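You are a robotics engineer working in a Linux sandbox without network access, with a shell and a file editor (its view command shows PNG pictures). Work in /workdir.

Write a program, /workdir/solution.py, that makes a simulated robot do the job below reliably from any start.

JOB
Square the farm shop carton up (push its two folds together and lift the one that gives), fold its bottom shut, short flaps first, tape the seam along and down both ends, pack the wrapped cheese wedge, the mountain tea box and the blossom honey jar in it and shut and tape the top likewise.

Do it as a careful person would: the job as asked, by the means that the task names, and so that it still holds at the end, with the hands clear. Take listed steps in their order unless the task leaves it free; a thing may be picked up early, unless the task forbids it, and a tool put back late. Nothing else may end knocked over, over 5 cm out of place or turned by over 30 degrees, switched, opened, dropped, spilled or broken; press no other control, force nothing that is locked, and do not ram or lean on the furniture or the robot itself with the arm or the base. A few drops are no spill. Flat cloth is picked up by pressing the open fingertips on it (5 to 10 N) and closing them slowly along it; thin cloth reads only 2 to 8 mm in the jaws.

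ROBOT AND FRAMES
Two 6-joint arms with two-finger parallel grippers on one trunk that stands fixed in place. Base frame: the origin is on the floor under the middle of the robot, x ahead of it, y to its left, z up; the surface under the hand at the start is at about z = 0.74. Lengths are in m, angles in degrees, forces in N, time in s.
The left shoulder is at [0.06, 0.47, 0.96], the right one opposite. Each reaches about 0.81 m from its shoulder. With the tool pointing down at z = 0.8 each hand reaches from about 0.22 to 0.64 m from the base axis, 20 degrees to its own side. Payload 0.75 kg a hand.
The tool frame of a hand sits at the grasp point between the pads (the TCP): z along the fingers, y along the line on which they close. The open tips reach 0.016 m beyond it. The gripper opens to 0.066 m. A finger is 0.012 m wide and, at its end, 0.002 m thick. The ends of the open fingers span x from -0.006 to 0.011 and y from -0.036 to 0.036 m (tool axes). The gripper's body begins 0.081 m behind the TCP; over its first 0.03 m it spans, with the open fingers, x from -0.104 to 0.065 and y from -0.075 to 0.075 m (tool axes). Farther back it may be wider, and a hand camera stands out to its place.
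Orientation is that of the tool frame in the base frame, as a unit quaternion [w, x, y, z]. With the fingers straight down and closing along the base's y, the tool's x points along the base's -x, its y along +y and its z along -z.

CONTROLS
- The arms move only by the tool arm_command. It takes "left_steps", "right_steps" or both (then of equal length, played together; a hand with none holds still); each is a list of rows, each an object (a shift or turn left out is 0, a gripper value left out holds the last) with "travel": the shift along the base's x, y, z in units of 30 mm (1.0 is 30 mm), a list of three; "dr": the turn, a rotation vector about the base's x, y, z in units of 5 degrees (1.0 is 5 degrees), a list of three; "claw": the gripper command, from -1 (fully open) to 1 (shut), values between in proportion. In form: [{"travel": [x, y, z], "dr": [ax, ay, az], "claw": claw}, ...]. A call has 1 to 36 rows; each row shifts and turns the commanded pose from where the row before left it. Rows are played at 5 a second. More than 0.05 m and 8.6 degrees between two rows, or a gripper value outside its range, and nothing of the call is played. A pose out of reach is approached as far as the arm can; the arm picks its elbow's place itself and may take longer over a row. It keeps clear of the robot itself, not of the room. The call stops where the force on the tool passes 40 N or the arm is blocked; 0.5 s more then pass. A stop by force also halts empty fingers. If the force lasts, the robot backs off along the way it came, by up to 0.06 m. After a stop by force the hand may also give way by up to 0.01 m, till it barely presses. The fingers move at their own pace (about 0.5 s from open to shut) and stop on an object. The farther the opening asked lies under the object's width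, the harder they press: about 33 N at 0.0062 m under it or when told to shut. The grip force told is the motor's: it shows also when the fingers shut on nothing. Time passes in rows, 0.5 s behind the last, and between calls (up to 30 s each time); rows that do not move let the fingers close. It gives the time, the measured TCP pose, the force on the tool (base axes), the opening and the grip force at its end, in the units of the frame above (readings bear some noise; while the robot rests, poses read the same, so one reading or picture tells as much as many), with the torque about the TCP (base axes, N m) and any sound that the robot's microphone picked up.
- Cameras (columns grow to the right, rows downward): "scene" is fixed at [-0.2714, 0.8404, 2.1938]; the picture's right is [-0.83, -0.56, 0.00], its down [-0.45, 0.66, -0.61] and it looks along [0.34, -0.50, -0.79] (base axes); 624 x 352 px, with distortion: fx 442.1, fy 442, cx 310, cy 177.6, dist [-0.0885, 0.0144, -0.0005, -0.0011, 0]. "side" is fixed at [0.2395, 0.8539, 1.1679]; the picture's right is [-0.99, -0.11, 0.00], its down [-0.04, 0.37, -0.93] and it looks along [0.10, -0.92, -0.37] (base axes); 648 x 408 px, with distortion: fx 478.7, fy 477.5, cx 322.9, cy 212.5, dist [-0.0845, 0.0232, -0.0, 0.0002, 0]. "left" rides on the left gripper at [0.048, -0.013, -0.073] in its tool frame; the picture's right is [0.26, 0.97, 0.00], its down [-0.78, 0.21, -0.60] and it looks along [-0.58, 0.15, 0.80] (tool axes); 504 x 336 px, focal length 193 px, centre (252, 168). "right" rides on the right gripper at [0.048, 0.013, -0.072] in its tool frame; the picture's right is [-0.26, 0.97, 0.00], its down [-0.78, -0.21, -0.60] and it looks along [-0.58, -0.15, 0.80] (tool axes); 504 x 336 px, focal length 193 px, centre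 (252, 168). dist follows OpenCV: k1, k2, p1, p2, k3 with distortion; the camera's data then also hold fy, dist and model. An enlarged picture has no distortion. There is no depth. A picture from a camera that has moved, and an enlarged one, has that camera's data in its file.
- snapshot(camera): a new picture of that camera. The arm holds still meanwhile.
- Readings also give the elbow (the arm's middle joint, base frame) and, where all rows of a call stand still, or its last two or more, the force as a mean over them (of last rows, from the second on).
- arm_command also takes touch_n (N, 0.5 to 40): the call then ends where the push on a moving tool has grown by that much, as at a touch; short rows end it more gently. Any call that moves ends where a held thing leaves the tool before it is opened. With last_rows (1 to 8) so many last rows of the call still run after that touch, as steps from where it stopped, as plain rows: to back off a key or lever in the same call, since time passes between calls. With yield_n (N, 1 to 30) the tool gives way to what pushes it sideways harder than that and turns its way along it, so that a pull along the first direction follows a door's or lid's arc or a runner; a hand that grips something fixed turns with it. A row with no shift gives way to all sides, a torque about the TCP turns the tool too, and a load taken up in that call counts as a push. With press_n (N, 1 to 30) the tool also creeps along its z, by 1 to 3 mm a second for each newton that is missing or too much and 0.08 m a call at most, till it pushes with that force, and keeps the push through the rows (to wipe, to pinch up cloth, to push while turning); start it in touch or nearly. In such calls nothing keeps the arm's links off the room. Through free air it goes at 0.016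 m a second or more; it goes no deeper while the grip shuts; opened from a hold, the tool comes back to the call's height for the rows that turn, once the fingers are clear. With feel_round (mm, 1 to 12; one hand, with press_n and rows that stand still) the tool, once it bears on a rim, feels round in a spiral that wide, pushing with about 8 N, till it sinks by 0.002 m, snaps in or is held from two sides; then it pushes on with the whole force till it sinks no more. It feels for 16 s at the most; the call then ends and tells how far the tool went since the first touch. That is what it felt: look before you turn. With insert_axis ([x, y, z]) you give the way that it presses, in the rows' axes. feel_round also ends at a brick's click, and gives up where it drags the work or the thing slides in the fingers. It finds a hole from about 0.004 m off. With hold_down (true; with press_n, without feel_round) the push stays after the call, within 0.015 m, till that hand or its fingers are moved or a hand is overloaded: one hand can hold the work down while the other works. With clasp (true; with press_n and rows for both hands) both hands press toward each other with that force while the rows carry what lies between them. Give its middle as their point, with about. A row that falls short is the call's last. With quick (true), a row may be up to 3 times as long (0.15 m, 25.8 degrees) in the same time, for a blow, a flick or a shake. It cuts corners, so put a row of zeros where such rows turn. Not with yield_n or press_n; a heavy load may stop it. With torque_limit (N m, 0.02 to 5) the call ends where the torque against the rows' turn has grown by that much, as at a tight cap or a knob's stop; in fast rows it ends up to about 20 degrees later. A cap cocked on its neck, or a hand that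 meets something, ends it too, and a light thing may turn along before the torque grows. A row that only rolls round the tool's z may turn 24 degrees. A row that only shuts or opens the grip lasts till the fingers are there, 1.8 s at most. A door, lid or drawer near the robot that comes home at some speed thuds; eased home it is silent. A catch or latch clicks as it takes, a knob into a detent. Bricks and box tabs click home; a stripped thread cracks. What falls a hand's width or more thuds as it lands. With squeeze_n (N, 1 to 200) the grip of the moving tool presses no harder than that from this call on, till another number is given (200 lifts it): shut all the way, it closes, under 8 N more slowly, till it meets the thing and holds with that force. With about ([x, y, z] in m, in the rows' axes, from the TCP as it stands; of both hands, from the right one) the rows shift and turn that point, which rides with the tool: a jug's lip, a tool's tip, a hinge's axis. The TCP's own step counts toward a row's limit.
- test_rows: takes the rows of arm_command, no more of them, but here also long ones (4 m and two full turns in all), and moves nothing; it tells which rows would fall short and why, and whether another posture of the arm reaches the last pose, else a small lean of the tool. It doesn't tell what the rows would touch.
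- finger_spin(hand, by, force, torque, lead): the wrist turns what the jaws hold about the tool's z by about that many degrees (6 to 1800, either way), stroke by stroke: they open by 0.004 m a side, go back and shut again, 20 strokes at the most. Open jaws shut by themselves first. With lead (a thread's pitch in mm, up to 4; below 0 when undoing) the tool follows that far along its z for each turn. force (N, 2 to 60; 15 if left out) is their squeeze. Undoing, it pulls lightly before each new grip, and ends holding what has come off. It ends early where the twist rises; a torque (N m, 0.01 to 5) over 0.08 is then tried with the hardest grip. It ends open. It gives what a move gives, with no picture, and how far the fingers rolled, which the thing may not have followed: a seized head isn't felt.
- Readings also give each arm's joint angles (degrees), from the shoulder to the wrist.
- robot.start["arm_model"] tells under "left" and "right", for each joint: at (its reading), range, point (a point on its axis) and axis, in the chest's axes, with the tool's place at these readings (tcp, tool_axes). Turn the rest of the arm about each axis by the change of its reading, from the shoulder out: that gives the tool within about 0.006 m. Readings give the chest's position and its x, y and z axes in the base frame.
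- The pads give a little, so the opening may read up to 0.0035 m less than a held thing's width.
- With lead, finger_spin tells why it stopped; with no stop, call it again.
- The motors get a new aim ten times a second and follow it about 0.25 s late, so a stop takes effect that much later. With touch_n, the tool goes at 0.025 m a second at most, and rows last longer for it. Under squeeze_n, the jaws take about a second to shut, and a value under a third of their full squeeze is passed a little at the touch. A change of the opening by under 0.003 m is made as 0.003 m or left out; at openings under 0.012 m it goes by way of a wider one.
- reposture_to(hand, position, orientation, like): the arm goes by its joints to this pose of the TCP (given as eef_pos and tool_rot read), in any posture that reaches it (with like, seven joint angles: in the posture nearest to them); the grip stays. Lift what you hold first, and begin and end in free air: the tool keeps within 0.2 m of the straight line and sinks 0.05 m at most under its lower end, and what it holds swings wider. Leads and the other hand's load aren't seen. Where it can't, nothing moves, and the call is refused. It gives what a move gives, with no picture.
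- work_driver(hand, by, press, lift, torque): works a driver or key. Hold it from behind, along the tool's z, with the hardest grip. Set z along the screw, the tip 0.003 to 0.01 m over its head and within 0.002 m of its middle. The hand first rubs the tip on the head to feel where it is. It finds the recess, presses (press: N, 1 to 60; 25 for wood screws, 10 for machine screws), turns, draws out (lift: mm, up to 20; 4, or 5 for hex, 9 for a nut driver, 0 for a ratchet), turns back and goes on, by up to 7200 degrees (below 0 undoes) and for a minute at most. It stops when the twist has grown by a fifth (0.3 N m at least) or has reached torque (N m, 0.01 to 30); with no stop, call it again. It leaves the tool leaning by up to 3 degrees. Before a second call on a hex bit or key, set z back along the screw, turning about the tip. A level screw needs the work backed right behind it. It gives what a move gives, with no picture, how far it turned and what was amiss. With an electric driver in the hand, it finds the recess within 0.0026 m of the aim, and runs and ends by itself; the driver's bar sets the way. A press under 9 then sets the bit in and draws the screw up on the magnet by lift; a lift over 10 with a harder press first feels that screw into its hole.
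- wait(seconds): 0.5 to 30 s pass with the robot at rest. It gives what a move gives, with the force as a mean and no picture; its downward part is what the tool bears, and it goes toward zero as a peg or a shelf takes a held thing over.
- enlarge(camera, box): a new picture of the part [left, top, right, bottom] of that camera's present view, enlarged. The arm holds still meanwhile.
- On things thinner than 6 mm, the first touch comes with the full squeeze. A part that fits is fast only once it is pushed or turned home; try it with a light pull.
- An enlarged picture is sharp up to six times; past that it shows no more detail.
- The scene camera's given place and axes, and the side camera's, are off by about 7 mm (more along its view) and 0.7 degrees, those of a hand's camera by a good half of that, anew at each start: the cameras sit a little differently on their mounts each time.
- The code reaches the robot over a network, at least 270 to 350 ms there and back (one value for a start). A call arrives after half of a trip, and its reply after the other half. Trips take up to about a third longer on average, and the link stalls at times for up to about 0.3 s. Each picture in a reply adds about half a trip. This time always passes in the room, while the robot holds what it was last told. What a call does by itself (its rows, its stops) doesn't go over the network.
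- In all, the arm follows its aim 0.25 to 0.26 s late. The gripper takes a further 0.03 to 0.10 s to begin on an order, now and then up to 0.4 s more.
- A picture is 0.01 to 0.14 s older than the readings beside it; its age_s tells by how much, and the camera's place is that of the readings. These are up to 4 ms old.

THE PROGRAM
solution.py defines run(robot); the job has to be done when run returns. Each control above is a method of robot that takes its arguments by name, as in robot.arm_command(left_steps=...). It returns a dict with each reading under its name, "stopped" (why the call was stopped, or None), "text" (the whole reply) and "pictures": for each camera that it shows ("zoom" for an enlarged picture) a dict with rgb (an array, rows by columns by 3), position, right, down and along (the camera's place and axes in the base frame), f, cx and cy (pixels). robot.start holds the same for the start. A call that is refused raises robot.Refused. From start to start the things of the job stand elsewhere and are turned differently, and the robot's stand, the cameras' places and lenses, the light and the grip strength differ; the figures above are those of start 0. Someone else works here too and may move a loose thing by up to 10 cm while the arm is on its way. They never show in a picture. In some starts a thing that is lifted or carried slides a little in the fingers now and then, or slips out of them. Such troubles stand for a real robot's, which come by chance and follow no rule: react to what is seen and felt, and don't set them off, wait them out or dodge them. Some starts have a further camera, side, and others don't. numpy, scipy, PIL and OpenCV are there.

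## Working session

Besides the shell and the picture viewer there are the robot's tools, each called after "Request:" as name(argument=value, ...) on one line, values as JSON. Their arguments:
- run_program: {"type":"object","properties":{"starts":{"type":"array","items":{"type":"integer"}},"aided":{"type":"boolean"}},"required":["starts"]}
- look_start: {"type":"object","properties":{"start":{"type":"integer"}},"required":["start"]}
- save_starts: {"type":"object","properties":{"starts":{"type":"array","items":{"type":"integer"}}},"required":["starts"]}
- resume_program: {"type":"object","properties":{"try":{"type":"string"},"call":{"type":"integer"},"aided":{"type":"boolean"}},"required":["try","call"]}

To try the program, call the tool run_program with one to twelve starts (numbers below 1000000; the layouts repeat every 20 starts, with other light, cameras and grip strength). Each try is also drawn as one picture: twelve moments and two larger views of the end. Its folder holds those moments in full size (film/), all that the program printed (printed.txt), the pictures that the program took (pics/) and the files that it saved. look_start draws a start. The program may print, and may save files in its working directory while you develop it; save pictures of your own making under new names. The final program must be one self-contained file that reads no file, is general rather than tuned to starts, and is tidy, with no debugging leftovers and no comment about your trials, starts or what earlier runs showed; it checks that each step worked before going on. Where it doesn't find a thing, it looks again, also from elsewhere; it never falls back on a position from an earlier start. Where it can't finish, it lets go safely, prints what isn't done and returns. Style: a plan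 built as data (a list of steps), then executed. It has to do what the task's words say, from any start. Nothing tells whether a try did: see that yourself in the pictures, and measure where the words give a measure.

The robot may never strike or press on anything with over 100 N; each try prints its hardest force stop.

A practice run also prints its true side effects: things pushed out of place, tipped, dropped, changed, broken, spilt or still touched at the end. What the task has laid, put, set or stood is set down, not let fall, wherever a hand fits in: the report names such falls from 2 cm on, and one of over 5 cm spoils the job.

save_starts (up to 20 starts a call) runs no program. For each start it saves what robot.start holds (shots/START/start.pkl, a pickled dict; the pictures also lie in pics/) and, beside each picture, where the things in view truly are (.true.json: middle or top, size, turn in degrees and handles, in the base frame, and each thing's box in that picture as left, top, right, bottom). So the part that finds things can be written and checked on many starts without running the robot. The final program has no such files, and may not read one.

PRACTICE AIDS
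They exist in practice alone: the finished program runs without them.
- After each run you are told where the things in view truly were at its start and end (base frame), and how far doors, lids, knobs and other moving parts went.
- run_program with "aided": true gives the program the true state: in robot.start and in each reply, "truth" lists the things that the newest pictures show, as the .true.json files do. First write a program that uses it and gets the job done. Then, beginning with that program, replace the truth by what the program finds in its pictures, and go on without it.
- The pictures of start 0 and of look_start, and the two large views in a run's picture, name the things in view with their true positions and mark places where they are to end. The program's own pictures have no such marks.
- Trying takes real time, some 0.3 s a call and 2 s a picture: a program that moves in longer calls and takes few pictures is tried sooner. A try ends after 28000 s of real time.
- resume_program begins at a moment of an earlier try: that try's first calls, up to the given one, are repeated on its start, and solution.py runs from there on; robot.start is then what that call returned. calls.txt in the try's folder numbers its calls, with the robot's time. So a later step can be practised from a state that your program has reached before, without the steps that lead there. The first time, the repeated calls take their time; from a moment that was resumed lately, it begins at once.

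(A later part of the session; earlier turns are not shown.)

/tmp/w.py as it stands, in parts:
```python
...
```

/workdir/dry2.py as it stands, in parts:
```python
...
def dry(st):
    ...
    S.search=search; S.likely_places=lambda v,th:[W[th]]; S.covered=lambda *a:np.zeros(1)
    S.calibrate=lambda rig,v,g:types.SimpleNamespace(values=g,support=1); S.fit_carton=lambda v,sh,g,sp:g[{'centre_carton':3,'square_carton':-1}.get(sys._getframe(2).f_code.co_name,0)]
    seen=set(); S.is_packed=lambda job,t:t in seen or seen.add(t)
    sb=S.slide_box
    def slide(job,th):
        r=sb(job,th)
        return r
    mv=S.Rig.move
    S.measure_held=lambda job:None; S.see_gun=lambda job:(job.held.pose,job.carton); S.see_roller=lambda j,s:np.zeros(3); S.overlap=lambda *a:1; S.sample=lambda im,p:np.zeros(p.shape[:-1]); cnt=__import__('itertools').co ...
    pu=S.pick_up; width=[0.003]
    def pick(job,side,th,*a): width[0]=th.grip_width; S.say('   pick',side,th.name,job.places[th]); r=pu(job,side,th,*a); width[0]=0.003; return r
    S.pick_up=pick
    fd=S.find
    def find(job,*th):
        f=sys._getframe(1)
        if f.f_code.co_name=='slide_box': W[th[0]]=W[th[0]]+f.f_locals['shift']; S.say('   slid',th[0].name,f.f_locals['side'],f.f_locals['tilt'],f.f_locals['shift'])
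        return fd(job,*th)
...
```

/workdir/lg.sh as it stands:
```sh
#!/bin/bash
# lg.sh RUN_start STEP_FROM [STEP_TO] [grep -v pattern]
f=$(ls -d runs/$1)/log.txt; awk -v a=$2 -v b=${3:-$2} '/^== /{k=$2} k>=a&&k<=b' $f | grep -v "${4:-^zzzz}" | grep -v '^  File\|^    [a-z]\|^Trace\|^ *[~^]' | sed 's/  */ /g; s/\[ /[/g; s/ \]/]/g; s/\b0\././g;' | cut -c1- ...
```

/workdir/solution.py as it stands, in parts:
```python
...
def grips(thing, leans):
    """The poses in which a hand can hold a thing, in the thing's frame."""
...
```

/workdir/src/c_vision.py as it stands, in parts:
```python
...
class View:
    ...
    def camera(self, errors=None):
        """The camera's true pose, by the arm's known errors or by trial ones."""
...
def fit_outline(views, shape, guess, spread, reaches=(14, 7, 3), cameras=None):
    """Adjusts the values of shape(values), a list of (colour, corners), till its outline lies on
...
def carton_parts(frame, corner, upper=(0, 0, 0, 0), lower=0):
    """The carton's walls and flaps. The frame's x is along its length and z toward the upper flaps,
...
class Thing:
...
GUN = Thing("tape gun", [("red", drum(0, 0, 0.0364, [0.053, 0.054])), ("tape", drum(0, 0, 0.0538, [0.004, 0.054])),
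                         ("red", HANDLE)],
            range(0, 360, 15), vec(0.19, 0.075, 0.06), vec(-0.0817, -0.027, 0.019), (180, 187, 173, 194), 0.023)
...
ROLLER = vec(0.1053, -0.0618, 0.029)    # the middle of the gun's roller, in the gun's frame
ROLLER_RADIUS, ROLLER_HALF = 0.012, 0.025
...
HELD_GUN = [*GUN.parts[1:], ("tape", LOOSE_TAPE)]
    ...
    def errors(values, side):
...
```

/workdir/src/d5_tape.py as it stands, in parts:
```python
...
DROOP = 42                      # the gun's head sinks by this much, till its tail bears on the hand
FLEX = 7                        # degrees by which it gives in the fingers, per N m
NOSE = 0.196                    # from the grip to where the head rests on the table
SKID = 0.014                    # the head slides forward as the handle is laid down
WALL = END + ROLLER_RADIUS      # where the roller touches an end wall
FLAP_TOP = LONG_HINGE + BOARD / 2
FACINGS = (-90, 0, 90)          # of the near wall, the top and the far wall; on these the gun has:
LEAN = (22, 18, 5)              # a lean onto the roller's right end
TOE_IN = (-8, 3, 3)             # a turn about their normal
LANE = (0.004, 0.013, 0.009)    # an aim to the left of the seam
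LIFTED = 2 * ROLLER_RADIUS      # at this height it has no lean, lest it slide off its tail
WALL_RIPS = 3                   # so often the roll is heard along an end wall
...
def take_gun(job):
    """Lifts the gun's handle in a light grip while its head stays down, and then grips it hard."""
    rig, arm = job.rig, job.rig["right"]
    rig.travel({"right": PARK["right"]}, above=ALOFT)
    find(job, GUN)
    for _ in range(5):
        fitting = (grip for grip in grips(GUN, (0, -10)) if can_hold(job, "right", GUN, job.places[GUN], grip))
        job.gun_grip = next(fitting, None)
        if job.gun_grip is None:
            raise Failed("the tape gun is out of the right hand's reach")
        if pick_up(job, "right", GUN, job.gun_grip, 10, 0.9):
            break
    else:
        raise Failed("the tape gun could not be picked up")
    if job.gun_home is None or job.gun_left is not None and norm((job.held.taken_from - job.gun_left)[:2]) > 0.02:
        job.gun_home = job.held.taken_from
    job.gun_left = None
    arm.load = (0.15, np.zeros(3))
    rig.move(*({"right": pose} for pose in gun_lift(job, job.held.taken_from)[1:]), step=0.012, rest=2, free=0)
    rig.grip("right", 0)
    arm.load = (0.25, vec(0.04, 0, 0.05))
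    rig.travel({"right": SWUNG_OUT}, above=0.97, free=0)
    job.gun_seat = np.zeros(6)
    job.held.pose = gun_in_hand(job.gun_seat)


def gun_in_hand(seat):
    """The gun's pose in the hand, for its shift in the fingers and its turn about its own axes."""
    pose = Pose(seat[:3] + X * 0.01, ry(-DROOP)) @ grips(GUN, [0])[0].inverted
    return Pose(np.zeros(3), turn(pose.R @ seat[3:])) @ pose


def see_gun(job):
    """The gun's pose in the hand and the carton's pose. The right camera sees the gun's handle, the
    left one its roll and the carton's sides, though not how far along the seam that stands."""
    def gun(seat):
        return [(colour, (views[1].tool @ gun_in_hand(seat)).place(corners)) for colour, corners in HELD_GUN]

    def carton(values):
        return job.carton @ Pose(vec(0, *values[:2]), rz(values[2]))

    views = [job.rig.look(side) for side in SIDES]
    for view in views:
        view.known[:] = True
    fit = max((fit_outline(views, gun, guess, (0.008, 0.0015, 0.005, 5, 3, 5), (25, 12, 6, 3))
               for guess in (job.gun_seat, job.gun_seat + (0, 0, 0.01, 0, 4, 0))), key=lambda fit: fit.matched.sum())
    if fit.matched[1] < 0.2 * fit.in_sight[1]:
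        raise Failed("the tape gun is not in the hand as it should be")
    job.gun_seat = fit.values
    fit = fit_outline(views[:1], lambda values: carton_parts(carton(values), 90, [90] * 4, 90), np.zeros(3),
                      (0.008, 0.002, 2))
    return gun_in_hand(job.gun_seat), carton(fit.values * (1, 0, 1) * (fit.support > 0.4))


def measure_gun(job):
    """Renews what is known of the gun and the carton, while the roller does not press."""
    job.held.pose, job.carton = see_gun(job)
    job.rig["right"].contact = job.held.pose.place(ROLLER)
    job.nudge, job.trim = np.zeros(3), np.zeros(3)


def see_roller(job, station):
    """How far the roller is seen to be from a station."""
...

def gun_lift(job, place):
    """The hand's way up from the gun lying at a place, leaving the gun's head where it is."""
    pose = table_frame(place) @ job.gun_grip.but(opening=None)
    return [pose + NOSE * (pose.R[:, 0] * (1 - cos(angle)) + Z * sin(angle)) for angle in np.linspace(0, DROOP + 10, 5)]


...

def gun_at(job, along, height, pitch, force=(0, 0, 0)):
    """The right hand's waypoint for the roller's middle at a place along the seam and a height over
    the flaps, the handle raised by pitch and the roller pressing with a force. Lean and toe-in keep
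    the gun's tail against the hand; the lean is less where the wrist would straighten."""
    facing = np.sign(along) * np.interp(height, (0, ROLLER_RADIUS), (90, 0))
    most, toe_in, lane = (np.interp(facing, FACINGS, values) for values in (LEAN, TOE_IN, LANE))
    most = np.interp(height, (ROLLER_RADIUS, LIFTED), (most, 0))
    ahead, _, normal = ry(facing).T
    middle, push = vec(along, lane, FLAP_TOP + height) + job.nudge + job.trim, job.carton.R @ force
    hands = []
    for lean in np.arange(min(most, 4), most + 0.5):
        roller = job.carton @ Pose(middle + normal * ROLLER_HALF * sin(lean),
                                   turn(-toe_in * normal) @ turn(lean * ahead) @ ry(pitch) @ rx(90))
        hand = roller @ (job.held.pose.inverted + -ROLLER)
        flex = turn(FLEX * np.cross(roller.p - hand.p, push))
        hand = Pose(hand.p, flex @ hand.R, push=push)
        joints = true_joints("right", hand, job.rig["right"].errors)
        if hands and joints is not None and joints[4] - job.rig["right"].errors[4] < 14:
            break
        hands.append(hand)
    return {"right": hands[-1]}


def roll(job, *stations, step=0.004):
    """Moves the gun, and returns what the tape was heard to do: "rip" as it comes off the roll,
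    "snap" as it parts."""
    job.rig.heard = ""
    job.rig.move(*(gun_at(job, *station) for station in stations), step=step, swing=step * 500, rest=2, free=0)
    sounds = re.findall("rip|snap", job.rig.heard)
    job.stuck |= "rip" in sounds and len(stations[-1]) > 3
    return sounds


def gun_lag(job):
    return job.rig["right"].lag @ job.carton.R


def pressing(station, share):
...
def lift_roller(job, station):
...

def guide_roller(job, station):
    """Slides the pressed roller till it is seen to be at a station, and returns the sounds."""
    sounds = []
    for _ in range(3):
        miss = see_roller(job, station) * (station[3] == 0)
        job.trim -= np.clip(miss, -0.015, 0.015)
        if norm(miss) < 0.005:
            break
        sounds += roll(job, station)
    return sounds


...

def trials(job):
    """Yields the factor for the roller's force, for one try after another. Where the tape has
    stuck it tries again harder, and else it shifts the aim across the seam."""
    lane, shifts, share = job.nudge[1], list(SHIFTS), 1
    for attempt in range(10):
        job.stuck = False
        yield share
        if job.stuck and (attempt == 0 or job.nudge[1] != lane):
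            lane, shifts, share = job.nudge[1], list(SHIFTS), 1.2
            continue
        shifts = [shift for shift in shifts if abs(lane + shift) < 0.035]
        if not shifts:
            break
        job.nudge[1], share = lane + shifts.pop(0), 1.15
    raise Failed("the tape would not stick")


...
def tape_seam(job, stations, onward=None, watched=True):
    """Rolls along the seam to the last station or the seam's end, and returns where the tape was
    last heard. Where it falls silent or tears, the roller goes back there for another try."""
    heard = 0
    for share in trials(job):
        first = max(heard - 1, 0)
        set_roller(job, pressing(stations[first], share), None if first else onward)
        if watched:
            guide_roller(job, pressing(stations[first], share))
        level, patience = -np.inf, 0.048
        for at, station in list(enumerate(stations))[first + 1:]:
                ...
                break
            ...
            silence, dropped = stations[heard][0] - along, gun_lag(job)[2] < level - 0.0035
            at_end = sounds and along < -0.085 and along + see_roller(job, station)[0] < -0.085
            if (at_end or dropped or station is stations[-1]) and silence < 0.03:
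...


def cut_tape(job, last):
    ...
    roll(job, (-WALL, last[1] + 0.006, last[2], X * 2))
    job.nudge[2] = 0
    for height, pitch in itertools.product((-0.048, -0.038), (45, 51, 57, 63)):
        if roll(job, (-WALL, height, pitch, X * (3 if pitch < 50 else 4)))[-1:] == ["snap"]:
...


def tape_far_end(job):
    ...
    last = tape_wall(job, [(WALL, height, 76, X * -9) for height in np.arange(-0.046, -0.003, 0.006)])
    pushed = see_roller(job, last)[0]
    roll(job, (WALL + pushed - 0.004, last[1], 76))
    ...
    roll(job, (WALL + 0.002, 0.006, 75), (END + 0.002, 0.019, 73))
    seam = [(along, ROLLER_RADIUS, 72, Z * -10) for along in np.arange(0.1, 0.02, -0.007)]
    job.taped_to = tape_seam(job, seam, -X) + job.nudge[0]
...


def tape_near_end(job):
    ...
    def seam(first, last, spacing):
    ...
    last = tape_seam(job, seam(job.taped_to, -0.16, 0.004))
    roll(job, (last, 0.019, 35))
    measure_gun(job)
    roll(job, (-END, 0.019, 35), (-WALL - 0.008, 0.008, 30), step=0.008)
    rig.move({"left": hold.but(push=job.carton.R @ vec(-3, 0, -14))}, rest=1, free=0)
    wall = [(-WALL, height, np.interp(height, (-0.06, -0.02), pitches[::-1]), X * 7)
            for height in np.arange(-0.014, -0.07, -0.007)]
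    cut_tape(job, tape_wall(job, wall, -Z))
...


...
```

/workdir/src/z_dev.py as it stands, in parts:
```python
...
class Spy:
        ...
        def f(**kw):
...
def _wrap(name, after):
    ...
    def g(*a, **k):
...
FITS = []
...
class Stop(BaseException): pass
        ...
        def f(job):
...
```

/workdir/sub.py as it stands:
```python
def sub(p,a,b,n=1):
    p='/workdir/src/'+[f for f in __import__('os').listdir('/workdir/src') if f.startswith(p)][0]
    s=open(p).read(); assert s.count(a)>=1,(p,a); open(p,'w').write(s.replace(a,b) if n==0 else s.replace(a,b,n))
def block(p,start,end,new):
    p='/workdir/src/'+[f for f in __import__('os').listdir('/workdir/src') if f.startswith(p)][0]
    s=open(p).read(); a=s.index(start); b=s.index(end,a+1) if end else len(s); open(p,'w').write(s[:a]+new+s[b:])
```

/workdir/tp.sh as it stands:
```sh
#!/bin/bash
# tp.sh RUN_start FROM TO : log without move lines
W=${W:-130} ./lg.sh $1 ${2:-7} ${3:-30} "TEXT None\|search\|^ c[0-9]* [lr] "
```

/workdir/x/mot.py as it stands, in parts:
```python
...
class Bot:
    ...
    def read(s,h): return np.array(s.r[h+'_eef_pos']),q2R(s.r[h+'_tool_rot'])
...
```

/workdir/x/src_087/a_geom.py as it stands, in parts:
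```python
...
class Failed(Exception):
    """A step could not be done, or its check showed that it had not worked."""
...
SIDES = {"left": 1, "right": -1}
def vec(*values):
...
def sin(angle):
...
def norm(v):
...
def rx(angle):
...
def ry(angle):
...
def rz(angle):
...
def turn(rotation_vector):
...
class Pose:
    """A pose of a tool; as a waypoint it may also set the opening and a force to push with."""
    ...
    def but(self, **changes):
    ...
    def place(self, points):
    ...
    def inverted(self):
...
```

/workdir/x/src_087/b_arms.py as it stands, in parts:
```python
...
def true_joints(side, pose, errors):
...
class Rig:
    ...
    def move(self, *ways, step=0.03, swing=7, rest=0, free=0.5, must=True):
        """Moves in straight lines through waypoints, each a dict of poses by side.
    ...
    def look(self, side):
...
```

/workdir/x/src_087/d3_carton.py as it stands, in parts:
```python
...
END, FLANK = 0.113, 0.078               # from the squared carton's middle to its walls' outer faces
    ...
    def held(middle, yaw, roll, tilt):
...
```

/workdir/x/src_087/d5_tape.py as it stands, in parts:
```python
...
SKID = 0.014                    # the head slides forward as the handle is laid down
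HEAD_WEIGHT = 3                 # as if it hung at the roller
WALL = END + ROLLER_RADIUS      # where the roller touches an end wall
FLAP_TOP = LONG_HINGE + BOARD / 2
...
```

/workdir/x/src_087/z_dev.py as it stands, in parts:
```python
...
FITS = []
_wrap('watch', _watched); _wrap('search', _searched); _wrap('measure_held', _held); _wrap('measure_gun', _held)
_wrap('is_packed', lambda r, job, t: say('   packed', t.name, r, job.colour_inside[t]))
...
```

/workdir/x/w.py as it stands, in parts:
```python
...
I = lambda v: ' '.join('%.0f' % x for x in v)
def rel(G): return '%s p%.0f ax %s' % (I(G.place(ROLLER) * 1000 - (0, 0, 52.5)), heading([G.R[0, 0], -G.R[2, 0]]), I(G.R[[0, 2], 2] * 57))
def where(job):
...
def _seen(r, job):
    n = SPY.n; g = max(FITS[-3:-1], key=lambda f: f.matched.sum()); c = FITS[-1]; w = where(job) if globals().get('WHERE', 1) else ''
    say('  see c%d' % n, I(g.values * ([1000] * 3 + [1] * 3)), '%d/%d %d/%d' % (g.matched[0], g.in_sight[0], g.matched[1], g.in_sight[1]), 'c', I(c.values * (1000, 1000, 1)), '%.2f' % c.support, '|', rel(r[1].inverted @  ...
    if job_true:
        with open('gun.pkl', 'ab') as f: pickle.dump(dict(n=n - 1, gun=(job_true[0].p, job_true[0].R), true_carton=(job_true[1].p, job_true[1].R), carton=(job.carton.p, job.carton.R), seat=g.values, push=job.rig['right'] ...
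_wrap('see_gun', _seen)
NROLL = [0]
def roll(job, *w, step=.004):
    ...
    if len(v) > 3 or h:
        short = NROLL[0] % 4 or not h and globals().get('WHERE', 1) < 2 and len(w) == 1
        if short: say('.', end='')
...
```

```bash
cd /workdir; for s in 0 6 7 12; do grep -B3 -A7 -m2 "^\.*c[0-9]* -1[23][0-9] .* f7" runs/086_start$s/log.txt | grep "@\| [RS]*$" | cut -c1-110 | head -0; done; python3 - <<'EOF'
import re
for s in (0,4,6,7,11,12):
    L=[l.strip() for l in open(f'/workdir/runs/086_start{s}/log.txt') if re.match(r'\.*c\d+ -?\d+ ',l.strip()) and ' e ' in l]
    for i,l in enumerate(L):
        w=l.split()
        if w[4]=='f7' and L[i-1].split()[4]!='f7' and int(L[i-1].split()[1])>-135:
            for x in L[i-1:i+4]: print(s,re.sub(r' e .* M',' M',x.lstrip('.'))[:100])
            print()
EOF
```

```text
0 c258 -109 0 12 f10 M-0.9 @-92 -4 12 p33 ax -2 -11 in -7 -2 4 C -7 -12 -0 R
0 c263 -129 0 -16 f7 M1.1 @-127 4 -10 p16 ax 10 9 in -2 -3 -4 C 1 -14 7 R
0 c267 -129 0 -37 f7 M1.0 @-127 7 -25 p14 ax 9 11 in -1 -3 -4 C 2 -15 8 R
0 c271 -129 0 -58 f7 M1.0 @-127 6 -46 p14 ax 8 11 in -1 -4 -4 C 2 -16 8 R
0 c274 -129 0 -48 f3 M0.4 @-129 9 -52 p47 ax 10 13 in -1 -3 -4 C 2 -17 8 S

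0 c582 -105 0 12 f10 M-0.6 @-100 -8 13 p33 ax -5 -15 in -2 -1 5 C 1 -2 1 R
0 c587 -129 0 -16 f7 M1.2 @-130 -15 -10 p26 ax 15 6 in 2 -2 -6 C 1 -2 1 R
0 c590 -129 0 -30 f7 M0.7 @-131 -11 -25 p29 ax 15 6 in 3 -1 -6 C 1 -2 1 R
0 c594 -129 0 -51 f7 M0.8 @-131 -14 -46 p37 ax 15 7 in 2 -1 -6 C 1 -2 1 R
0 c597 -129 0 -48 f3 M0.3 @-133 -10 -51 p48 ax 16 8 in 3 -1 -6 C 1 -2 1 S

4 c301 -98 12 12 f10 M-1.0 @-75 5 14 p32 ax -5 -18 in 0 -1 6 C -10 -13 -2 R
4 c306 -129 12 -16 f7 M1.1 @-127 2 -26 p20 ax 11 -2 in 10 -5 -7 C -5 -15 2 SR
4 c310 -129 12 -11 f7 M1.1 @-129 11 -15 p19 ax 11 -2 in 10 -4 -5 C -4 -16 3 R
4 c313 -129 12 -25 f7 M0.8 @-129 11 -25 p18 ax 12 -1 in 10 -4 -5 C -4 -16 3 R
4 c317 -129 12 -46 f7 M1.2 @-128 10 -46 p18 ax 12 -1 in 10 -4 -6 C -4 -16 3 R

6 c262 -111 0 12 f10 M-0.9 @-90 6 14 p32 ax -4 -14 in -4 -1 5 C -6 -10 0 R
6 c267 -129 0 -16 f7 M1.1 @-130 5 -15 p18 ax 16 8 in -2 -2 -4 C -3 -11 2 R
6 c271 -129 0 -37 f7 M1.0 @-129 7 -26 p15 ax 15 10 in -2 -2 -4 C -2 -12 3 R
6 c275 -129 0 -58 f7 M0.9 @-130 8 -46 p15 ax 16 10 in -2 -1 -4 C -2 -12 3 R
6 c278 -129 0 -48 f3 M0.8 @-131 7 -59 p48 ax 17 11 in -2 -2 -4 C -2 -12 3 S

6 c518 -118 0 12 f10 M-0.9 @-99 2 14 p32 ax -3 -13 in -5 -1 5 C -3 -7 -0 R
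6 c523 -129 0 -16 f7 M1.3 @-130 3 -18 p27 ax 16 6 in 0 -2 -5 C -1 -9 1 R
6 c526 -129 0 -30 f7 M1.0 @-131 1 -32 p30 ax 16 8 in 0 -2 -5 C -1 -9 1 R
6 c529 -129 0 -44 f7 M1.0 @-131 1 -46 p35 ax 16 8 in 0 -2 -5 C -1 -9 1 R
6 c532 -129 0 -48 f3 M0.5 @-131 1 -56 p48 ax 16 9 in 1 -2 -4 C -1 -9 1 S

7 c261 -109 0 12 f10 M-0.9 @-92 -7 12 p33 ax -4 -10 in -8 -2 4 C -16 -9 1 R
7 c266 -129 0 -16 f7 M1.0 @-128 -3 -13 p17 ax 9 9 in -1 -3 -4 C -8 -10 7 R
7 c270 -129 0 -37 f7 M0.9 @-125 -14 -24 p14 ax 2 4 in 7 -8 -3 C -8 -11 7
7 c276 -129 0 -16 f8 M1.0 @-126 -16 -8 p15 ax 0 3 in 7 -8 -3 C -8 -11 7
7 c280 -129 0 -37 f8 M1.0 @-125 -14 -22 p13 ax 2 3 in 6 -8 -3 C -8 -11 8

7 c579 -114 0 12 f10 M-0.8 @-98 1 13 p33 ax -4 -13 in -5 1 4 C -15 -2 2 R
7 c584 -129 0 -16 f7 M1.4 @-130 0 -20 p29 ax 15 6 in 1 0 -6 C -14 -5 3 R
7 c586 -129 0 -23 f7 M1.0 @-129 0 -22 p28 ax 15 7 in 0 -0 -5 C -14 -5 3 R
7 c590 -129 0 -44 f7 M1.0 @-130 2 -44 p35 ax 14 7 in 1 -0 -6 C -14 -5 3 R
7 c593 -129 0 -48 f3 M0.6 @-133 5 -54 p49 ax 18 9 in -0 1 -5 C -14 -5 3 S

11 c250 -113 0 12 f10 M-0.7 @-103 -5 14 p33 ax -3 -14 in -4 -1 5 C -10 -10 -1
11 c256 -129 0 -16 f7 M0.8 @-127 -15 -7 p17 ax 13 4 in 4 -3 -5 C -8 -10 1
11 c260 -129 0 -37 f7 M0.9 @-127 -16 -26 p16 ax 13 5 in 4 -4 -5 C -8 -10 1
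11 c266 -129 -12 -16 f8 M1.0 @-126 -24 -9 p16 ax 9 3 in 5 -4 -5 C -6 -11 2
11 c270 -129 -12 -37 f8 M0.8 @-126 -25 -25 p15 ax 9 4 in 5 -4 -6 C -6 -11 2

11 c433 -112 0 12 f10 M-0.7 @-90 15 13 p33 ax -2 -14 in -5 2 4 C -12 -5 2 R
11 c438 -129 0 -16 f7 M0.4 @-88 10 14 p9 ax 18 14 in -5 3 2 C -11 -4 2
11 c442 -129 0 -21 f7 M0.2 @-89 11 14 p8 ax 18 15 in -6 3 2 C -11 -3 1
11 c446 -129 0 -26 f7 M0.0 @-88 12 14 p7 ax 17 13 in -3 2 2 C -10 -3 2
11 c450 -129 0 -31 f7 M1.1 @-131 12 -35 p20 ax 19 7 in -0 3 -6 C -9 -3 2 R

12 c238 -109 0 12 f10 M-0.9 @-92 -6 14 p34 ax -4 -11 in -6 -3 4 C -14 -13 -0 R
12 c243 -129 0 -16 f7 M1.1 @-128 2 -12 p18 ax 10 10 in -2 -4 -4 C -7 -17 6 R
12 c247 -129 0 -37 f7 M1.0 @-128 1 -26 p16 ax 9 11 in -2 -4 -5 C -7 -17 6 R
12 c251 -129 0 -58 f7 M1.1 @-128 -1 -46 p16 ax 9 11 in -2 -4 -5 C -7 -17 6 R
12 c254 -129 0 -48 f3 M0.5 @-130 5 -53 p47 ax 12 13 in -1 -4 -4 C -7 -18 6 S

12 c503 -114 0 12 f10 M-0.9 @-95 -6 13 p33 ax -4 -11 in -7 -2 4 C -14 -9 1 R
12 c508 -129 0 -16 f7 M1.5 @-129 -8 -18 p28 ax 12 7 in 1 -4 -5 C -12 -12 2 R
12 c511 -129 0 -30 f7 M1.1 @-130 -10 -32 p30 ax 12 8 in 2 -5 -5 C -12 -12 2 R
12 c514 -129 0 -44 f7 M1.0 @-128 -13 -45 p35 ax 11 9 in 2 -5 -5 C -12 -12 2 R
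12 c517 -129 0 -48 f3 M0.6 @-130 -12 -53 p47 ax 11 10 in 4 -6 -4 C -12 -12 2 S
```

```bash
cd /workdir; cat > x/e44.py <<'EOF'
from sub import *
sub('d5','''WALL = END + ROLLER_RADIUS ''','''HEAD_WEIGHT = 3                 # as if it hung at the roller
WALL = END + ROLLER_RADIUS ''')
block('d5','LEAN = (22','LIFTED =','''TWIST = (0, -5, -10)            # a roll about its handle in the fingers
LEAN = (14, 14, 2)              # a lean onto the roller's right end
TOE_IN = (-8, 3, -5)            # a turn about their normal
''')
sub('d5','''    job.held.pose = gun_in_hand(job.gun_seat)
''','')
sub('d5','job.gun_seat = np.zeros(6)','job.gun_seat = USUAL_SEAT')
sub('d5','''FLEX = 7 ''','''USUAL_SEAT = vec(0.003, 0, 0.005, -4, 1, 0)     # its shift in the fingers, and its turn about its own axes
FLEX = 7 ''')
block('d5','def gun_in_hand','def gun_lift','''def gun_in_hand(seat):
    pose = Pose(seat[:3] + X * 0.01, ry(-DROOP)) @ grips(GUN, [0])[0].inverted
    return Pose(np.zeros(3), turn(pose.R @ seat[3:6])) @ pose


def measure_gun(job):
    """Renews the gun's seat in the hand, and the carton's place across the seam. The left camera
    sees the roll and the carton. The right one sees the handle, but from so near that it only
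    tells its direction."""
    def gun(seat):
        return [(colour, (right.tool @ gun_in_hand(seat)).place(corners)) for colour, corners in HELD_GUN]

    def carton(values):
        return job.carton @ Pose(vec(0, *values[:2]), rz(values[2]))

    left, right = (job.rig.look(side) for side in SIDES)
    left.known[:] = right.known[:] = True
    right.maps["tape"], right.weight = 0 * right.value, 0.3
    cameras = left.camera(), right.camera()
    seats = [USUAL_SEAT] + [job.gun_seat + (0, 0, 0, 0, 0, pitch) for pitch in (0, -7, 7)]
    fits = [fit_outline([left, right], gun, np.r_[seat, 0, 0, 0], (0.008, 0.0015, 0.004, 6, 4, 6, *[0.003] * 3),
                        (30, 15, 7, 3), lambda values: (cameras[0], cameras[1] + values[6:])) for seat in seats]
    fit = max(fits, key=lambda fit: fit.matched @ (1, right.weight))
    if fit.matched[1] < 15:
        raise Failed("the tape gun is not in the hand as it should be")
    job.gun_seat = fit.values[:6]
    job.rig["right"].contact = gun_in_hand(job.gun_seat).place(ROLLER)
    fit = fit_outline([left], lambda values: carton_parts(carton(values), 90, [90] * 4, 90), np.zeros(3),
                      (0.008, 0.002, 2))
    if fit.support > 0.4:
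        job.carton = carton(fit.values * (1, 0, 1))


''')
block('d5','def gun_at','def roll','''def gun_at(job, along, height, pitch, force=(0, 0, 0)):
    """The right hand's waypoint for the roller's middle at a place along the seam and a height over
    the flaps, the handle raised by pitch and the roller pressing with a force. Lean and toe-in keep
    the gun's tail against the hand; the lean is less where the wrist would straighten."""
    facing = np.sign(along) * np.interp(height, (0, ROLLER_RADIUS), (90, 0))
    twist, most, toe_in = (np.interp(facing, FACINGS, values) for values in (TWIST, LEAN, TOE_IN))
    most = np.interp(height, (ROLLER_RADIUS, LIFTED), (most, -3))
    in_hand = gun_in_hand(job.gun_seat * (1, 0, 1, 0, 1, 0) + (0, 0, 0, twist, 0, 0))
    ahead, _, normal = ry(facing).T
    middle, push = vec(along, 0, FLAP_TOP + height) + job.nudge + job.trim, job.carton.R @ force
    hands = []
    for lean in np.arange(min(most, 0), most + 0.5):
        roller = job.carton @ Pose(middle + normal * ROLLER_HALF * abs(sin(lean)),
                                   turn(-toe_in * normal) @ turn(lean * ahead) @ ry(pitch) @ rx(90))
        hand = roller @ (in_hand.inverted + -ROLLER)
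        flex = turn(FLEX * np.cross(roller.p - hand.p, push + Z * HEAD_WEIGHT))
        hand = Pose(hand.p, flex @ hand.R, push=push)
        joints = true_joints("right", hand, job.rig["right"].errors)
        if hands and joints is not None and joints[4] - job.rig["right"].errors[4] < 14:
            break
        hands.append(hand)
    return {"right": hands[-1]}


def roller_miss(job, station, toward):
    """Looks, and tells by how much the roller would miss a station if it were now sent there.
    In the direction of a surface, it is the roller's nearer end that counts."""
    measure_gun(job)
    arm = job.rig["right"]
    gun = job.carton.inverted @ gun_at(job, *station)["right"] @ arm.aim.inverted @ arm.pose @ gun_in_hand(job.gun_seat)
    ends = gun.place(ROLLER + np.outer((-1, 1), Z * ROLLER_HALF))
    roller = np.where(toward, ends[(ends @ toward).argmax()], ends.mean(0))
    return roller - vec(station[0], 0, FLAP_TOP + station[1]) - job.nudge


''')
block('d5','def guide_roller','def trials','''def guide_roller(job, station, share=1):
    """Slides the roller over a surface till it is seen to be at a station, and returns the sounds."""
    sounds = []
    for _ in range(3):
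        before = job.rig["right"].aim.place(job.rig["right"].contact)
        job.trim -= np.clip(roller_miss(job, pressing(station, share), station[3]), -0.02, 0.02) * (station[3] == 0)
        sounds += roll(job, pressing(station, share))
        if norm(job.rig["right"].aim.place(job.rig["right"].contact) - before) < 0.008:
            break
    return sounds


def set_roller(job, station, onward=None):
    """Presses the roller on, and returns the sounds. Just past an edge, it feels its way onward or
    back till it neither slips off that edge nor tears the tape by leaving a gap."""
    gap = False
    for attempt in range(7):
        lift_roller(job, station)
        sounds = roll(job, pressing(station, 0), step=0.008)
        if onward is not None and onward[0] and attempt == 0:
            sounds += guide_roller(job, station, 0)
        sounds += roll(job, station, step=0.008)
        if onward is None:
            return sounds
        slipped = gun_lag(job) @ station[3] > 0.013 * norm(station[3])
        gap = not slipped and ("snap" in sounds or gap and not sounds)
        if not slipped and not gap:
            return sounds
        lift_roller(job, station)
        job.nudge += 0.005 * onward * (1 if slipped else -1)
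    raise Failed("the roller would not stay on the carton")


''')
sub('d5','along + see_roller(job, station)[0] < -0.085','along + roller_miss(job, station, -Z)[0] < -0.085')
sub('d5','''    job.nudge[2] = 0
''','''    job.nudge[2] = job.trim[2] = 0
''')
block('d5','    pushed = see_roller','    seam = [','''    job.carton += job.carton.R @ X * roller_miss(job, last, -X)[0]
    job.nudge[2], free = 0, (WALL + 0.003, last[1], 76)
    roll(job, free)
    job.trim -= roller_miss(job, free, -X)
    roll(job, (WALL + 0.004, 0.004, 75), (END + 0.002, 0.02, 73))
''')
block('d5','    roll(job, (last, 0.019, 35))','    rig.move({"left": hold.but(push=job','''    roll(job, (last, LIFTED, 35), step=0.014)
    job.trim = np.zeros(3)
    roll(job, (-WALL - 0.02, LIFTED, 35), step=0.014)
''')
sub('d5','np.arange(-0.014, -0.07, -0.007)','np.arange(-0.014, -0.06, -0.006)')
EOF
PYTHONPATH=. python3 x/e44.py; cat > /tmp/q.py <<'EOF'
import sys; sys.path.insert(0,'/workdir')
import os,types; os.chdir('/tmp')
def load(d):
    import glob
    S=types.ModuleType(d); sys.modules[d]=S; exec(''.join(open(f).read() for f in sorted(glob.glob(f'/workdir/{d}/[a-e]*_*.py'))),S.__dict__); return S
import numpy as np
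N,O=load('src'),load('x/src_087'); X,Y,Z=np.eye(3)
for name,st,true in (('far',(.125,-.045,76,-9*X),(-10,-2,9)),('topfar',(.09,.012,72,-10*Z),(-5,-2,0)),('topnear',(-.09,.012,35,-10*Z),(-6,-2,4)),('near',(-.125,-.016,15,7*X),(-1,-3,-4)),('near',(-.125,-.03,30,7*X),(1,-3,-5)),('lift',(.02,.024,60),(-5,-2,0))):
    out=[]
    for S in (O,N):
        job=types.SimpleNamespace(nudge=np.zeros(3),trim=np.zeros(3),carton=S.Pose(S.WORK_PLACE+Z*S.BOTTOM_UP,S.rz(-18)),rig={'right':types.SimpleNamespace(errors=np.zeros(17))},gun_seat=np.r_[0,0,.008,0,3+true[1],0],held=types.SimpleNamespace(pose=O.gun_in_hand(0,0,.008)))
        H=job.carton.inverted@S.gun_at(job,*st)['right']; G=H.R@N.gun_in_hand(np.r_[0,0,.008,true[0],3+true[1],true[2]]).R
        out.append((G[[0,2],2]*57).round())
    print(name,*out)
EOF
python3 /tmp/q.py
```

```text
far [4. 8.] [-3. -4.]
topfar [ -1. -15.] [ -3. -12.]
topnear [ -5. -14.] [ -4. -12.]
near [15. 11.] [12. 10.]
near [16. 10.] [12.  9.]
lift [-2.  4.] [-3.  3.]
```

```bash
cd /workdir; cat > x/e45.py <<'EOF'
from sub import *
sub('d5','LEAN = (14, 14, 2) ','LEAN = (16, 16, 0) ')
sub('d5','TOE_IN = (-8, 3, -5) ','TOE_IN = (-8, 2, 6)  ')
EOF
PYTHONPATH=. python3 x/e45.py; python3 - <<'EOF'
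s=open('/workdir/x/w.py').read()
s=s.replace("g = max(FITS[-3:-1], key=lambda f: f.matched.sum())","g = max(FITS[-5:-1], key=lambda f: f.matched @ (1, .3))").replace("g.values * ([1000] * 3 + [1] * 3)","g.values[:6] * ([1000] * 3 + [1] * 3)").replace("rel(r[1].inverted @ job.rig['right'].pose @ r[0])","rel(job.carton.inverted @ job.rig['right'].pose @ gun_in_hand(job.gun_seat))").replace("_wrap('see_gun'","_wrap('measure_gun'").replace("seat=g.values","seat=g.values[:6]")
s=s.replace("'%d/%d %d/%d' % (g.matched[0], g.in_sight[0], g.matched[1], g.in_sight[1]), 'c', I(c.values * (1000, 1000, 1)), '%.2f' % c.support,","'%d/%d %d' % (g.matched[0], g.in_sight[0], g.matched[1]), 'c%.1f' % c.support,")
open('/workdir/x/w.py','w').write(s)
s=open('/workdir/dry2.py').read()
s=s.replace("S.see_gun=lambda job:(job.held.pose,job.carton); S.see_roller=lambda j,s:np.zeros(3);","S.measure_gun=lambda job:None; S.roller_miss=lambda *a:np.zeros(3);")
open('/workdir/dry2.py','w').write(s)
EOF
python3 build.py; python3 dry2.py 0 | grep -v "^The carton is\|^calls\|^Not done\|^Could"; python3 build.py LAST=14 HALT=1 x/w.py @086_start4:8
```

```text
0 cpu 6 clock 1329
   == 5 fold the bottom's !!! c91 ['gap 0.027']
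   == 8 fold the bottom's !!! c105 ['gap 0.026']
resume 086_start4 call 167
```

Request:
resume_program(try="086_start4", call=167, aided=true)

```text
start 4: the program ran to its end; ended at 679 s after 88 calls; force stops 0; side effects: parcel back bottom is still touched; parcel front bottom is still touched; parcel gun is still touched; picture: runs/089_start4/film.png
truly, at the start (base frame, m): farm shop carton middle [0.299, -0.181, 0.742], turned -84.0 degrees; wrapped cheese wedge middle [0.395, 0.15, 0.76], turned 57.0 degrees; farm shop carton inside top [0.254, -0.186, 0.818], turned -84.0 degrees; mountain tea box middle [0.557, -0.071, 0.76], turned -159.0 degrees; blossom honey jar middle [0.281, 0.178, 0.771], turned -70.0 degrees; farm shop carton back wall middle [0.316, -0.33, 0.751], turned to 178.0 degrees (shut 90.0, open 0.0); farm shop carton back top flap middle [0.404, -0.32, 0.751], turned to 0.0 degrees (shut 90.0, open 0.0); farm shop carton left wall middle [0.295, -0.147, 0.748], turned to 2.0 degrees (shut 90.0, open 0.0); farm shop carton front top flap middle [0.387, -0.171, 0.742], turned to 0.0 degrees (shut 90.0, open 0.0); farm shop carton left top flap middle [0.379, -0.137, 0.748], turned to 0.0 degrees (shut 90.0, open 0.0); farm shop carton right wall middle [0.32, -0.365, 0.744], turned to 2.0 degrees (shut 90.0, open 0.0); farm shop carton right top flap middle [0.404, -0.356, 0.744], turned to -0.0 degrees (shut 90.0, open 0.0); farm shop carton back bottom flap middle [0.227, -0.34, 0.751], turned to 0.0 degrees (shut 90.0, open 0.0); farm shop carton left bottom flap middle [0.21, -0.156, 0.748], turned to 0.0 degrees (shut 90.0, open 0.0); farm shop carton front bottom flap middle [0.21, -0.191, 0.742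], turned to 0.0 degrees (shut 90.0, open 0.0); farm shop carton right bottom flap middle [0.235, -0.375, 0.744], turned to -0.0 degrees (shut 90.0, open 0.0)
truly, at the end (base frame, m): farm shop carton middle [0.333, -0.087, 0.866], turned -19.0 degrees; wrapped cheese wedge middle [0.578, 0.258, 0.76], turned 0.0 degrees; farm shop carton inside top [0.358, -0.015, 0.911], turned -19.0 degrees; mountain tea box middle [0.577, 0.167, 0.76], turned 180.0 degrees; blossom honey jar middle [0.252, 0.223, 0.771], turned -72.0 degrees; farm shop carton left bottom flap middle [0.286, 0.012, 0.91], turned to 95.3 degrees (shut 90.0, open 0.0); farm shop carton back bottom flap middle [0.365, 0.024, 0.917], turned to 90.4 degrees (shut 90.0, open 0.0); farm shop carton front bottom flap middle [0.345, -0.051, 0.917], turned to 90.4 degrees (shut 90.0, open 0.0); farm shop carton left wall middle [0.249, 0.023, 0.866], turned to 92.1 degrees (shut 90.0, open 0.0); red tape gun middle [0.425, -0.055, 1.104], turned 2.0 degrees; farm shop carton back wall middle [0.377, 0.06, 0.866], turned to 87.9 degrees (shut 90.0, open 0.0); farm shop carton right bottom flap middle [0.424, -0.039, 0.911], turned to 93.9 degrees (shut 90.0, open 0.0); farm shop carton left top flap middle [0.249, 0.023, 0.782], turned to -0.0 degrees (shut 90.0, open 0.0); farm shop carton back top flap middle [0.377, 0.06, 0.778], turned to -0.2 degrees (shut 90.0, open 0.0); farm shop carton front top flap middle [0.333, -0.086, 0.778], turned to 1.4 degrees (shut 90.0, open 0.0); farm shop carton right wall middle [0.461, -0.05, 0.866], turned to 92.1 degrees (shut 90.0, open 0.0)
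truly, parts that move: farm shop carton back wall turns from 90 (shut) to 0 (open) degrees: 178 at the start, 87.6 to 178 on the way, 87.9 at the end; farm shop carton back top flap turns from 90 (shut) to 0 (open) degrees: 0 at the start, -1.3 to 1.3 on the way, -0.2 at the end; farm shop carton left wall turns from 90 (shut) to 0 (open) degrees: 2 at the start, 2 to 92.4 on the way, 92.1 at the end; farm shop carton front top flap turns from 90 (shut) to 0 (open) degrees: 0 at the start, 0 to 2.6 on the way, 1.4 at the end; farm shop carton left top flap turns from 90 (shut) to 0 (open) degrees: 0 at the start, 0 to 0 on the way, -0 at the end; farm shop carton right wall turns from 90 (shut) to 0 (open) degrees: 2 at the start, 2 to 92.4 on the way, 92.1 at the end; farm shop carton right top flap turns from 90 (shut) to 0 (open) degrees: -0 at the start, -0 to -0 on the way, -0 at the end; farm shop carton back bottom flap turns from 90 (shut) to 0 (open) degrees: 0 at the start, 0 to 90.5 on the way, 90.4 at the end
calls 255
```

```bash
cd /workdir; W=150 ./tp.sh 089_start4 10 14
```

```text
== 10 tape the bottom's far end (call 189)
 see c194 5 -0 4 -7 -1 -0 52/55 69 c0.7 | 137 -8 22 p73 ax -0 5 | @137 -8 27 p72 ax 1 5 C -2 -2 -1
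c199 125 0 -46 f9 t 0 0 0 e 2 -0 -2 M-.8 @125 -9 -44 p77 ax 4 9 C -4 -5 -1 R
 see c202 6 -0 4 -9 -1 9 47/83 84 c0.6 | 125 -12 -46 p77 ax 0 9 | @125 -9 -44 p77 ax 4 9 C -4 -4 -2
. see c206 6 -0 4 -10 -1 9 43/81 85 c0.6 | 124 -5 -49 p77 ax 1 9 | @124 -3 -47 p77 ax 3 9 C -5 -3 -1
c209 125 0 -40 f9 t 0 14 2 e 1 -1 -4 M-1.1 @124 8 -38 p77 ax 2 8 C -5 -3 -1 R
c214 125 0 -16 f9 t 0 14 2 e -0 -1 -4 M-1.0 @123 8 -15 p77 ax 3 8 C -6 -4 -1 R
 see c217 6 -0 4 -10 -1 9 49/76 78 c0.5 | 122 1 -16 p77 ax 1 9 | @123 8 -15 p77 ax 3 8 C -6 -4 -2
 see c221 7 -0 5 -8 -1 0 42/76 59 c0.6 | 131 9 -28 p76 ax -2 8 | @125 15 -26 p76 ax -3 6 C -1 -3 -1
. see c227 11 -0 6 -5 -2 -3 46/62 64 c0.7 | 91 4 20 p74 ax -1 -15 | @87 5 24 p74 ax -2 -17 C -1 -2 -1
.............. FAILED c255 the roller would not stay on the carton ['tape_far_end:1903', 'tape_seam:1859', 'set_roller:1813']
```

```bash
cd /workdir; cat > x/e46.py <<'EOF'
from sub import *
block('d5','def guide_roller','def set_roller','''def guide_roller(job, station, share=1):
    """Slides the roller over a surface by what it is seen to miss a station, and returns the sounds."""
    job.trim -= np.clip(roller_miss(job, pressing(station, share), station[3]), -0.025, 0.025) * (station[3] == 0)
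    return roll(job, pressing(station, share))


''')
sub('d5','''    job.nudge[2], free = 0, (WALL + 0.003, last[1], 76)
    roll(job, free)
    job.trim -= roller_miss(job, free, -X)
''','''    job.nudge[2], job.trim, free = 0, np.zeros(3), (WALL + 0.003, -0.012, 76)
    roll(job, free)
    job.trim[0] -= roller_miss(job, free, -X)[0]
''')
sub('d5','> 0.013 * norm','> 0.015 * norm')
EOF
PYTHONPATH=. python3 x/e46.py; sed -i "s/short = NROLL\[0\] % 4 or not h and globals().get('WHERE', 1) < 2 and len(w) == 1/short = not h and not (step == .008 and norm(v[3:])) and (NROLL[0] % 4 or globals().get('WHERE', 1) < 2)/" x/w.py;  python3 build.py LAST=14 HALT=1 x/w.py @086_start4:8
```

```text
resume 086_start4 call 167
```

Request:
resume_program(try="086_start4", call=167, aided=true)

```text
start 4: the program ran to its end; ended at 798 s after 166 calls; force stops 0; side effects: parcel back bottom is still touched; parcel gun is still touched; picture: runs/090_start4/film.png
truly, at the start (base frame, m): farm shop carton middle [0.299, -0.181, 0.742], turned -84.0 degrees; wrapped cheese wedge middle [0.395, 0.15, 0.76], turned 57.0 degrees; farm shop carton inside top [0.254, -0.186, 0.818], turned -84.0 degrees; mountain tea box middle [0.557, -0.071, 0.76], turned -159.0 degrees; blossom honey jar middle [0.281, 0.178, 0.771], turned -70.0 degrees; farm shop carton back wall middle [0.316, -0.33, 0.751], turned to 178.0 degrees (shut 90.0, open 0.0); farm shop carton back top flap middle [0.404, -0.32, 0.751], turned to 0.0 degrees (shut 90.0, open 0.0); farm shop carton left wall middle [0.295, -0.147, 0.748], turned to 2.0 degrees (shut 90.0, open 0.0); farm shop carton front top flap middle [0.387, -0.171, 0.742], turned to 0.0 degrees (shut 90.0,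 open 0.0); farm shop carton left top flap middle [0.379, -0.137, 0.748], turned to 0.0 degrees (shut 90.0, open 0.0); farm shop carton right wall middle [0.32, -0.365, 0.744], turned to 2.0 degrees (shut 90.0, open 0.0); farm shop carton right top flap middle [0.404, -0.356, 0.744], turned to -0.0 degrees (shut 90.0, open 0.0); farm shop carton back bottom flap middle [0.227, -0.34, 0.751], turned to 0.0 degrees (shut 90.0, open 0.0); farm shop carton left bottom flap middle [0.21, -0.156, 0.748], turned to 0.0 degrees (shut 90.0, open 0.0); farm shop carton front bottom flap middle [0.21, -0.191, 0.742], turned to 0.0 degrees (shut 90.0, open 0.0); farm shop carton right bottom flap middle [0.235, -0.375, 0.744], turned to -0.0 degrees (shut 90.0, open 0.0)
truly, at the end (base frame, m): farm shop carton middle [0.33, -0.089, 0.866], turned -19.0 degrees; wrapped cheese wedge middle [0.578, 0.258, 0.76], turned 0.0 degrees; farm shop carton inside top [0.355, -0.017, 0.911], turned -19.0 degrees; mountain tea box middle [0.577, 0.167, 0.76], turned 180.0 degrees; blossom honey jar middle [0.252, 0.223, 0.771], turned -72.0 degrees; farm shop carton back bottom flap middle [0.362, 0.022, 0.917], turned to 90.5 degrees (shut 90.0, open 0.0); farm shop carton front bottom flap middle [0.343, -0.053, 0.917], turned to 90.3 degrees (shut 90.0, open 0.0); farm shop carton right bottom flap middle [0.422, -0.042, 0.911], turned to 93.8 degrees (shut 90.0, open 0.0); red tape gun middle [0.107, 0.034, 0.997], turned -11.0 degrees; farm shop carton left bottom flap middle [0.283, 0.01, 0.91], turned to 95.3 degrees (shut 90.0, open 0.0); farm shop carton back wall middle [0.375, 0.058, 0.866], turned to 87.8 degrees (shut 90.0, open 0.0); farm shop carton right wall middle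 [0.458, -0.053, 0.866], turned to 92.2 degrees (shut 90.0, open 0.0); farm shop carton left wall middle [0.247, 0.021, 0.866], turned to 92.2 degrees (shut 90.0, open 0.0); farm shop carton back top flap middle [0.375, 0.058, 0.778], turned to -0.8 degrees (shut 90.0, open 0.0); farm shop carton front top flap middle [0.33, -0.088, 0.778], turned to 1.7 degrees (shut 90.0, open 0.0); farm shop carton right top flap middle [0.458, -0.053, 0.782], turned to -0.0 degrees (shut 90.0, open 0.0)
truly, parts that move: farm shop carton back wall turns from 90 (shut) to 0 (open) degrees: 178 at the start, 87.6 to 178 on the way, 87.8 at the end; farm shop carton back top flap turns from 90 (shut) to 0 (open) degrees: 0 at the start, -1.7 to 1.1 on the way, -0.8 at the end; farm shop carton left wall turns from 90 (shut) to 0 (open) degrees: 2 at the start, 2 to 92.4 on the way, 92.2 at the end; farm shop carton front top flap turns from 90 (shut) to 0 (open) degrees: 0 at the start, 0 to 2.7 on the way, 1.7 at the end; farm shop carton left top flap turns from 90 (shut) to 0 (open) degrees: 0 at the start, 0 to 0 on the way, 0 at the end; farm shop carton right wall turns from 90 (shut) to 0 (open) degrees: 2 at the start, 2 to 92.4 on the way, 92.2 at the end; farm shop carton right top flap turns from 90 (shut) to 0 (open) degrees: -0 at the start, -0 to -0 on the way, -0 at the end; farm shop carton back bottom flap turns from 90 (shut) to 0 (open) degrees: 0 at the start, 0 to 90.5 on the way, 90.5 at the end
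calls 333
```

```bash
cd /workdir; W=150 ./tp.sh 090_start4 10 14
```

```text
== 10 tape the bottom's far end (call 189)
 see c194 8 -0 6 -7 -1 -0 53/56 70 c0.8 | 138 -7 19 p73 ax -0 5 | @134 -6 24 p73 ax -2 4 C -1 -2 -0
c199 125 0 -46 f9 t 0 0 0 e 2 -0 -2 M-1.0 @123 -9 -43 p77 ax 4 9 C -4 -6 -1 R
 see c202 9 -1 6 -9 -1 9 40/81 88 c0.7 | 123 -10 -45 p77 ax 1 9 | @126 -9 -43 p77 ax 4 9 C -5 -2 -1
c206 125 0 -34 f9 t 0 10 -0 e 2 -1 -5 M-1.1 @123 2 -34 p77 ax 1 8 C -5 -3 -1 R
c210 125 0 -16 f9 t 0 10 -0 e 1 -0 -4 M-1.0 @125 3 -17 p77 ax 3 8 C -6 -3 -1 R
 see c213 8 -1 6 -11 -2 9 45/73 90 c0.6 | 122 -2 -18 p77 ax 2 9 | @125 3 -17 p77 ax 3 8 C -6 -4 -1
 see c217 10 -1 7 -10 -2 0 45/77 49 c0.7 | 130 -5 -25 p76 ax 0 8 | @126 -1 -23 p76 ax -3 6 C -1 -2 -1
. see c223 12 -1 7 -6 -2 -2 49/61 63 c0.8 | 93 4 11 p74 ax -1 -15 | @88 2 15 p74 ax -1 -16 C -0 -2 -0
c226 100 0 12 f10 t 5 -4 0 e 2 1 -5 M-.4 @88 -12 14 p76 ax -2 -14 C -0 -1 -0 R
 see c229 13 -1 8 -5 -1 -3 47/57 63 c0.8 | 92 -10 9 p76 ax -1 -13 | @88 -12 14 p76 ax -2 -14 C -0 -1 -0
c238 51 0 12 f10 t 14 7 0 e 5 -1 -10 M-.1 @70 -9 14 p70 ax -3 -13 C -0 -1 -0 R
c242 30 0 12 f10 t 14 7 0 e 7 -1 -10 M-.1 @49 -9 14 p70 ax -2 -13 C -0 -1 -0 R
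.== 11 tape the bottom's seam and near end (call 244)
.c249 48 0 12 f10 t 14 7 0 e -1 1 -6 M-.6 @54 -2 14 p46 ax -2 -14 C -2 -1 -1 
c254 20 0 12 f10 t 14 7 0 e 4 1 -7 M-.4 @34 -6 13 p43 ax -2 -13 C -2 -1 -1 R
c257 6 0 12 f10 t 14 7 0 e 4 0 -6 M-.6 @18 -7 13 p43 ax -2 -13 C -2 -1 -1 R
c261 -15 0 12 f10 t 14 7 0 e 5 -1 -7 M-.6 @-2 -7 13 p41 ax -2 -13 C -2 -1 -1 R
c264 -29 0 12 f10 t 14 7 0 e 3 -1 -7 M-.6 @-17 -8 13 p40 ax -2 -13 C -2 -1 -1 R
c268 -50 0 12 f10 t 14 7 0 e 5 -0 -7 M-.7 @-36 -9 13 p38 ax -2 -13 C -2 -1 -1 R
.. c273 l [.412 .1 1.023] e [-1.1 .2 .5] [.9 -.1 -.4] F [-12 6 -3] w .0657 q [-31 31 63 -44 91 166]
.c278 -50 0 12 f10 t 14 7 0 e 2 1 -5 M-.8 @-40 -3 14 p39 ax -2 -14 C -2 -2 -1 
 see c281 11 -0 6 1 -1 4 17/52 59 c0.8 | -39 2 12 p39 ax -7 -17 | @-40 -4 14 p39 ax -2 -14 C -2 -3 -1
c285 -58 0 12 f10 t 1 5 0 e 3 0 -6 M-.6 @-56 -8 13 p38 ax -1 -13 C -2 -3 -2 R
c291 -78 0 12 f10 t 1 5 0 e 4 -1 -5 M-.8 @-73 -12 14 p36 ax -1 -12 C -2 -3 -2 R
c296 -94 0 12 f10 t 1 5 0 e 4 -1 -5 M-.8 @-90 -14 13 p35 ax -1 -12 C -2 -3 -2 R
 see c299 11 -1 6 -0 -3 5 25/65 52 c0.7 | -91 -9 12 p36 ax -6 -15 | @-91 -12 13 p35 ax -1 -12 C -2 -1 -1
.c306 -125 0 -14 f7 t 0 0 0 e 1 -4 1 M0.9 @-127 -18 -10 p17 ax 15 7 C -2 -1 -1 
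 see c309 18 -1 1 1 -2 -10 41/93 18 c0.7 | -134 -22 -26 p22 ax 14 7 | @-128 -18 -11 p17 ax 15 7 C -2 -3 -1
.......c320 -125 -10 -14 f8 t 0 14 12 e 20 1 -1 M0.6 @-103 -17 20 p10 ax 7 3 C -2 -3 -1 
.c325 -125 -10 -19 f8 t 0 14 12 e 21 2 -1 M0.4 @-102 -18 11 p11 ax 7 3 C -2 -3 -1 
c330 -125 -10 -24 f8 t 0 14 12 e 2 -4 -1 M1.1 @-126 -18 -9 p15 ax 8 0 C -2 -3 -1 R
 FAILED c333 the tape gun is not in the hand as it should be ['tape_near_end:1926', 'tape_wall:1833', 'guide_roller:1785']
```

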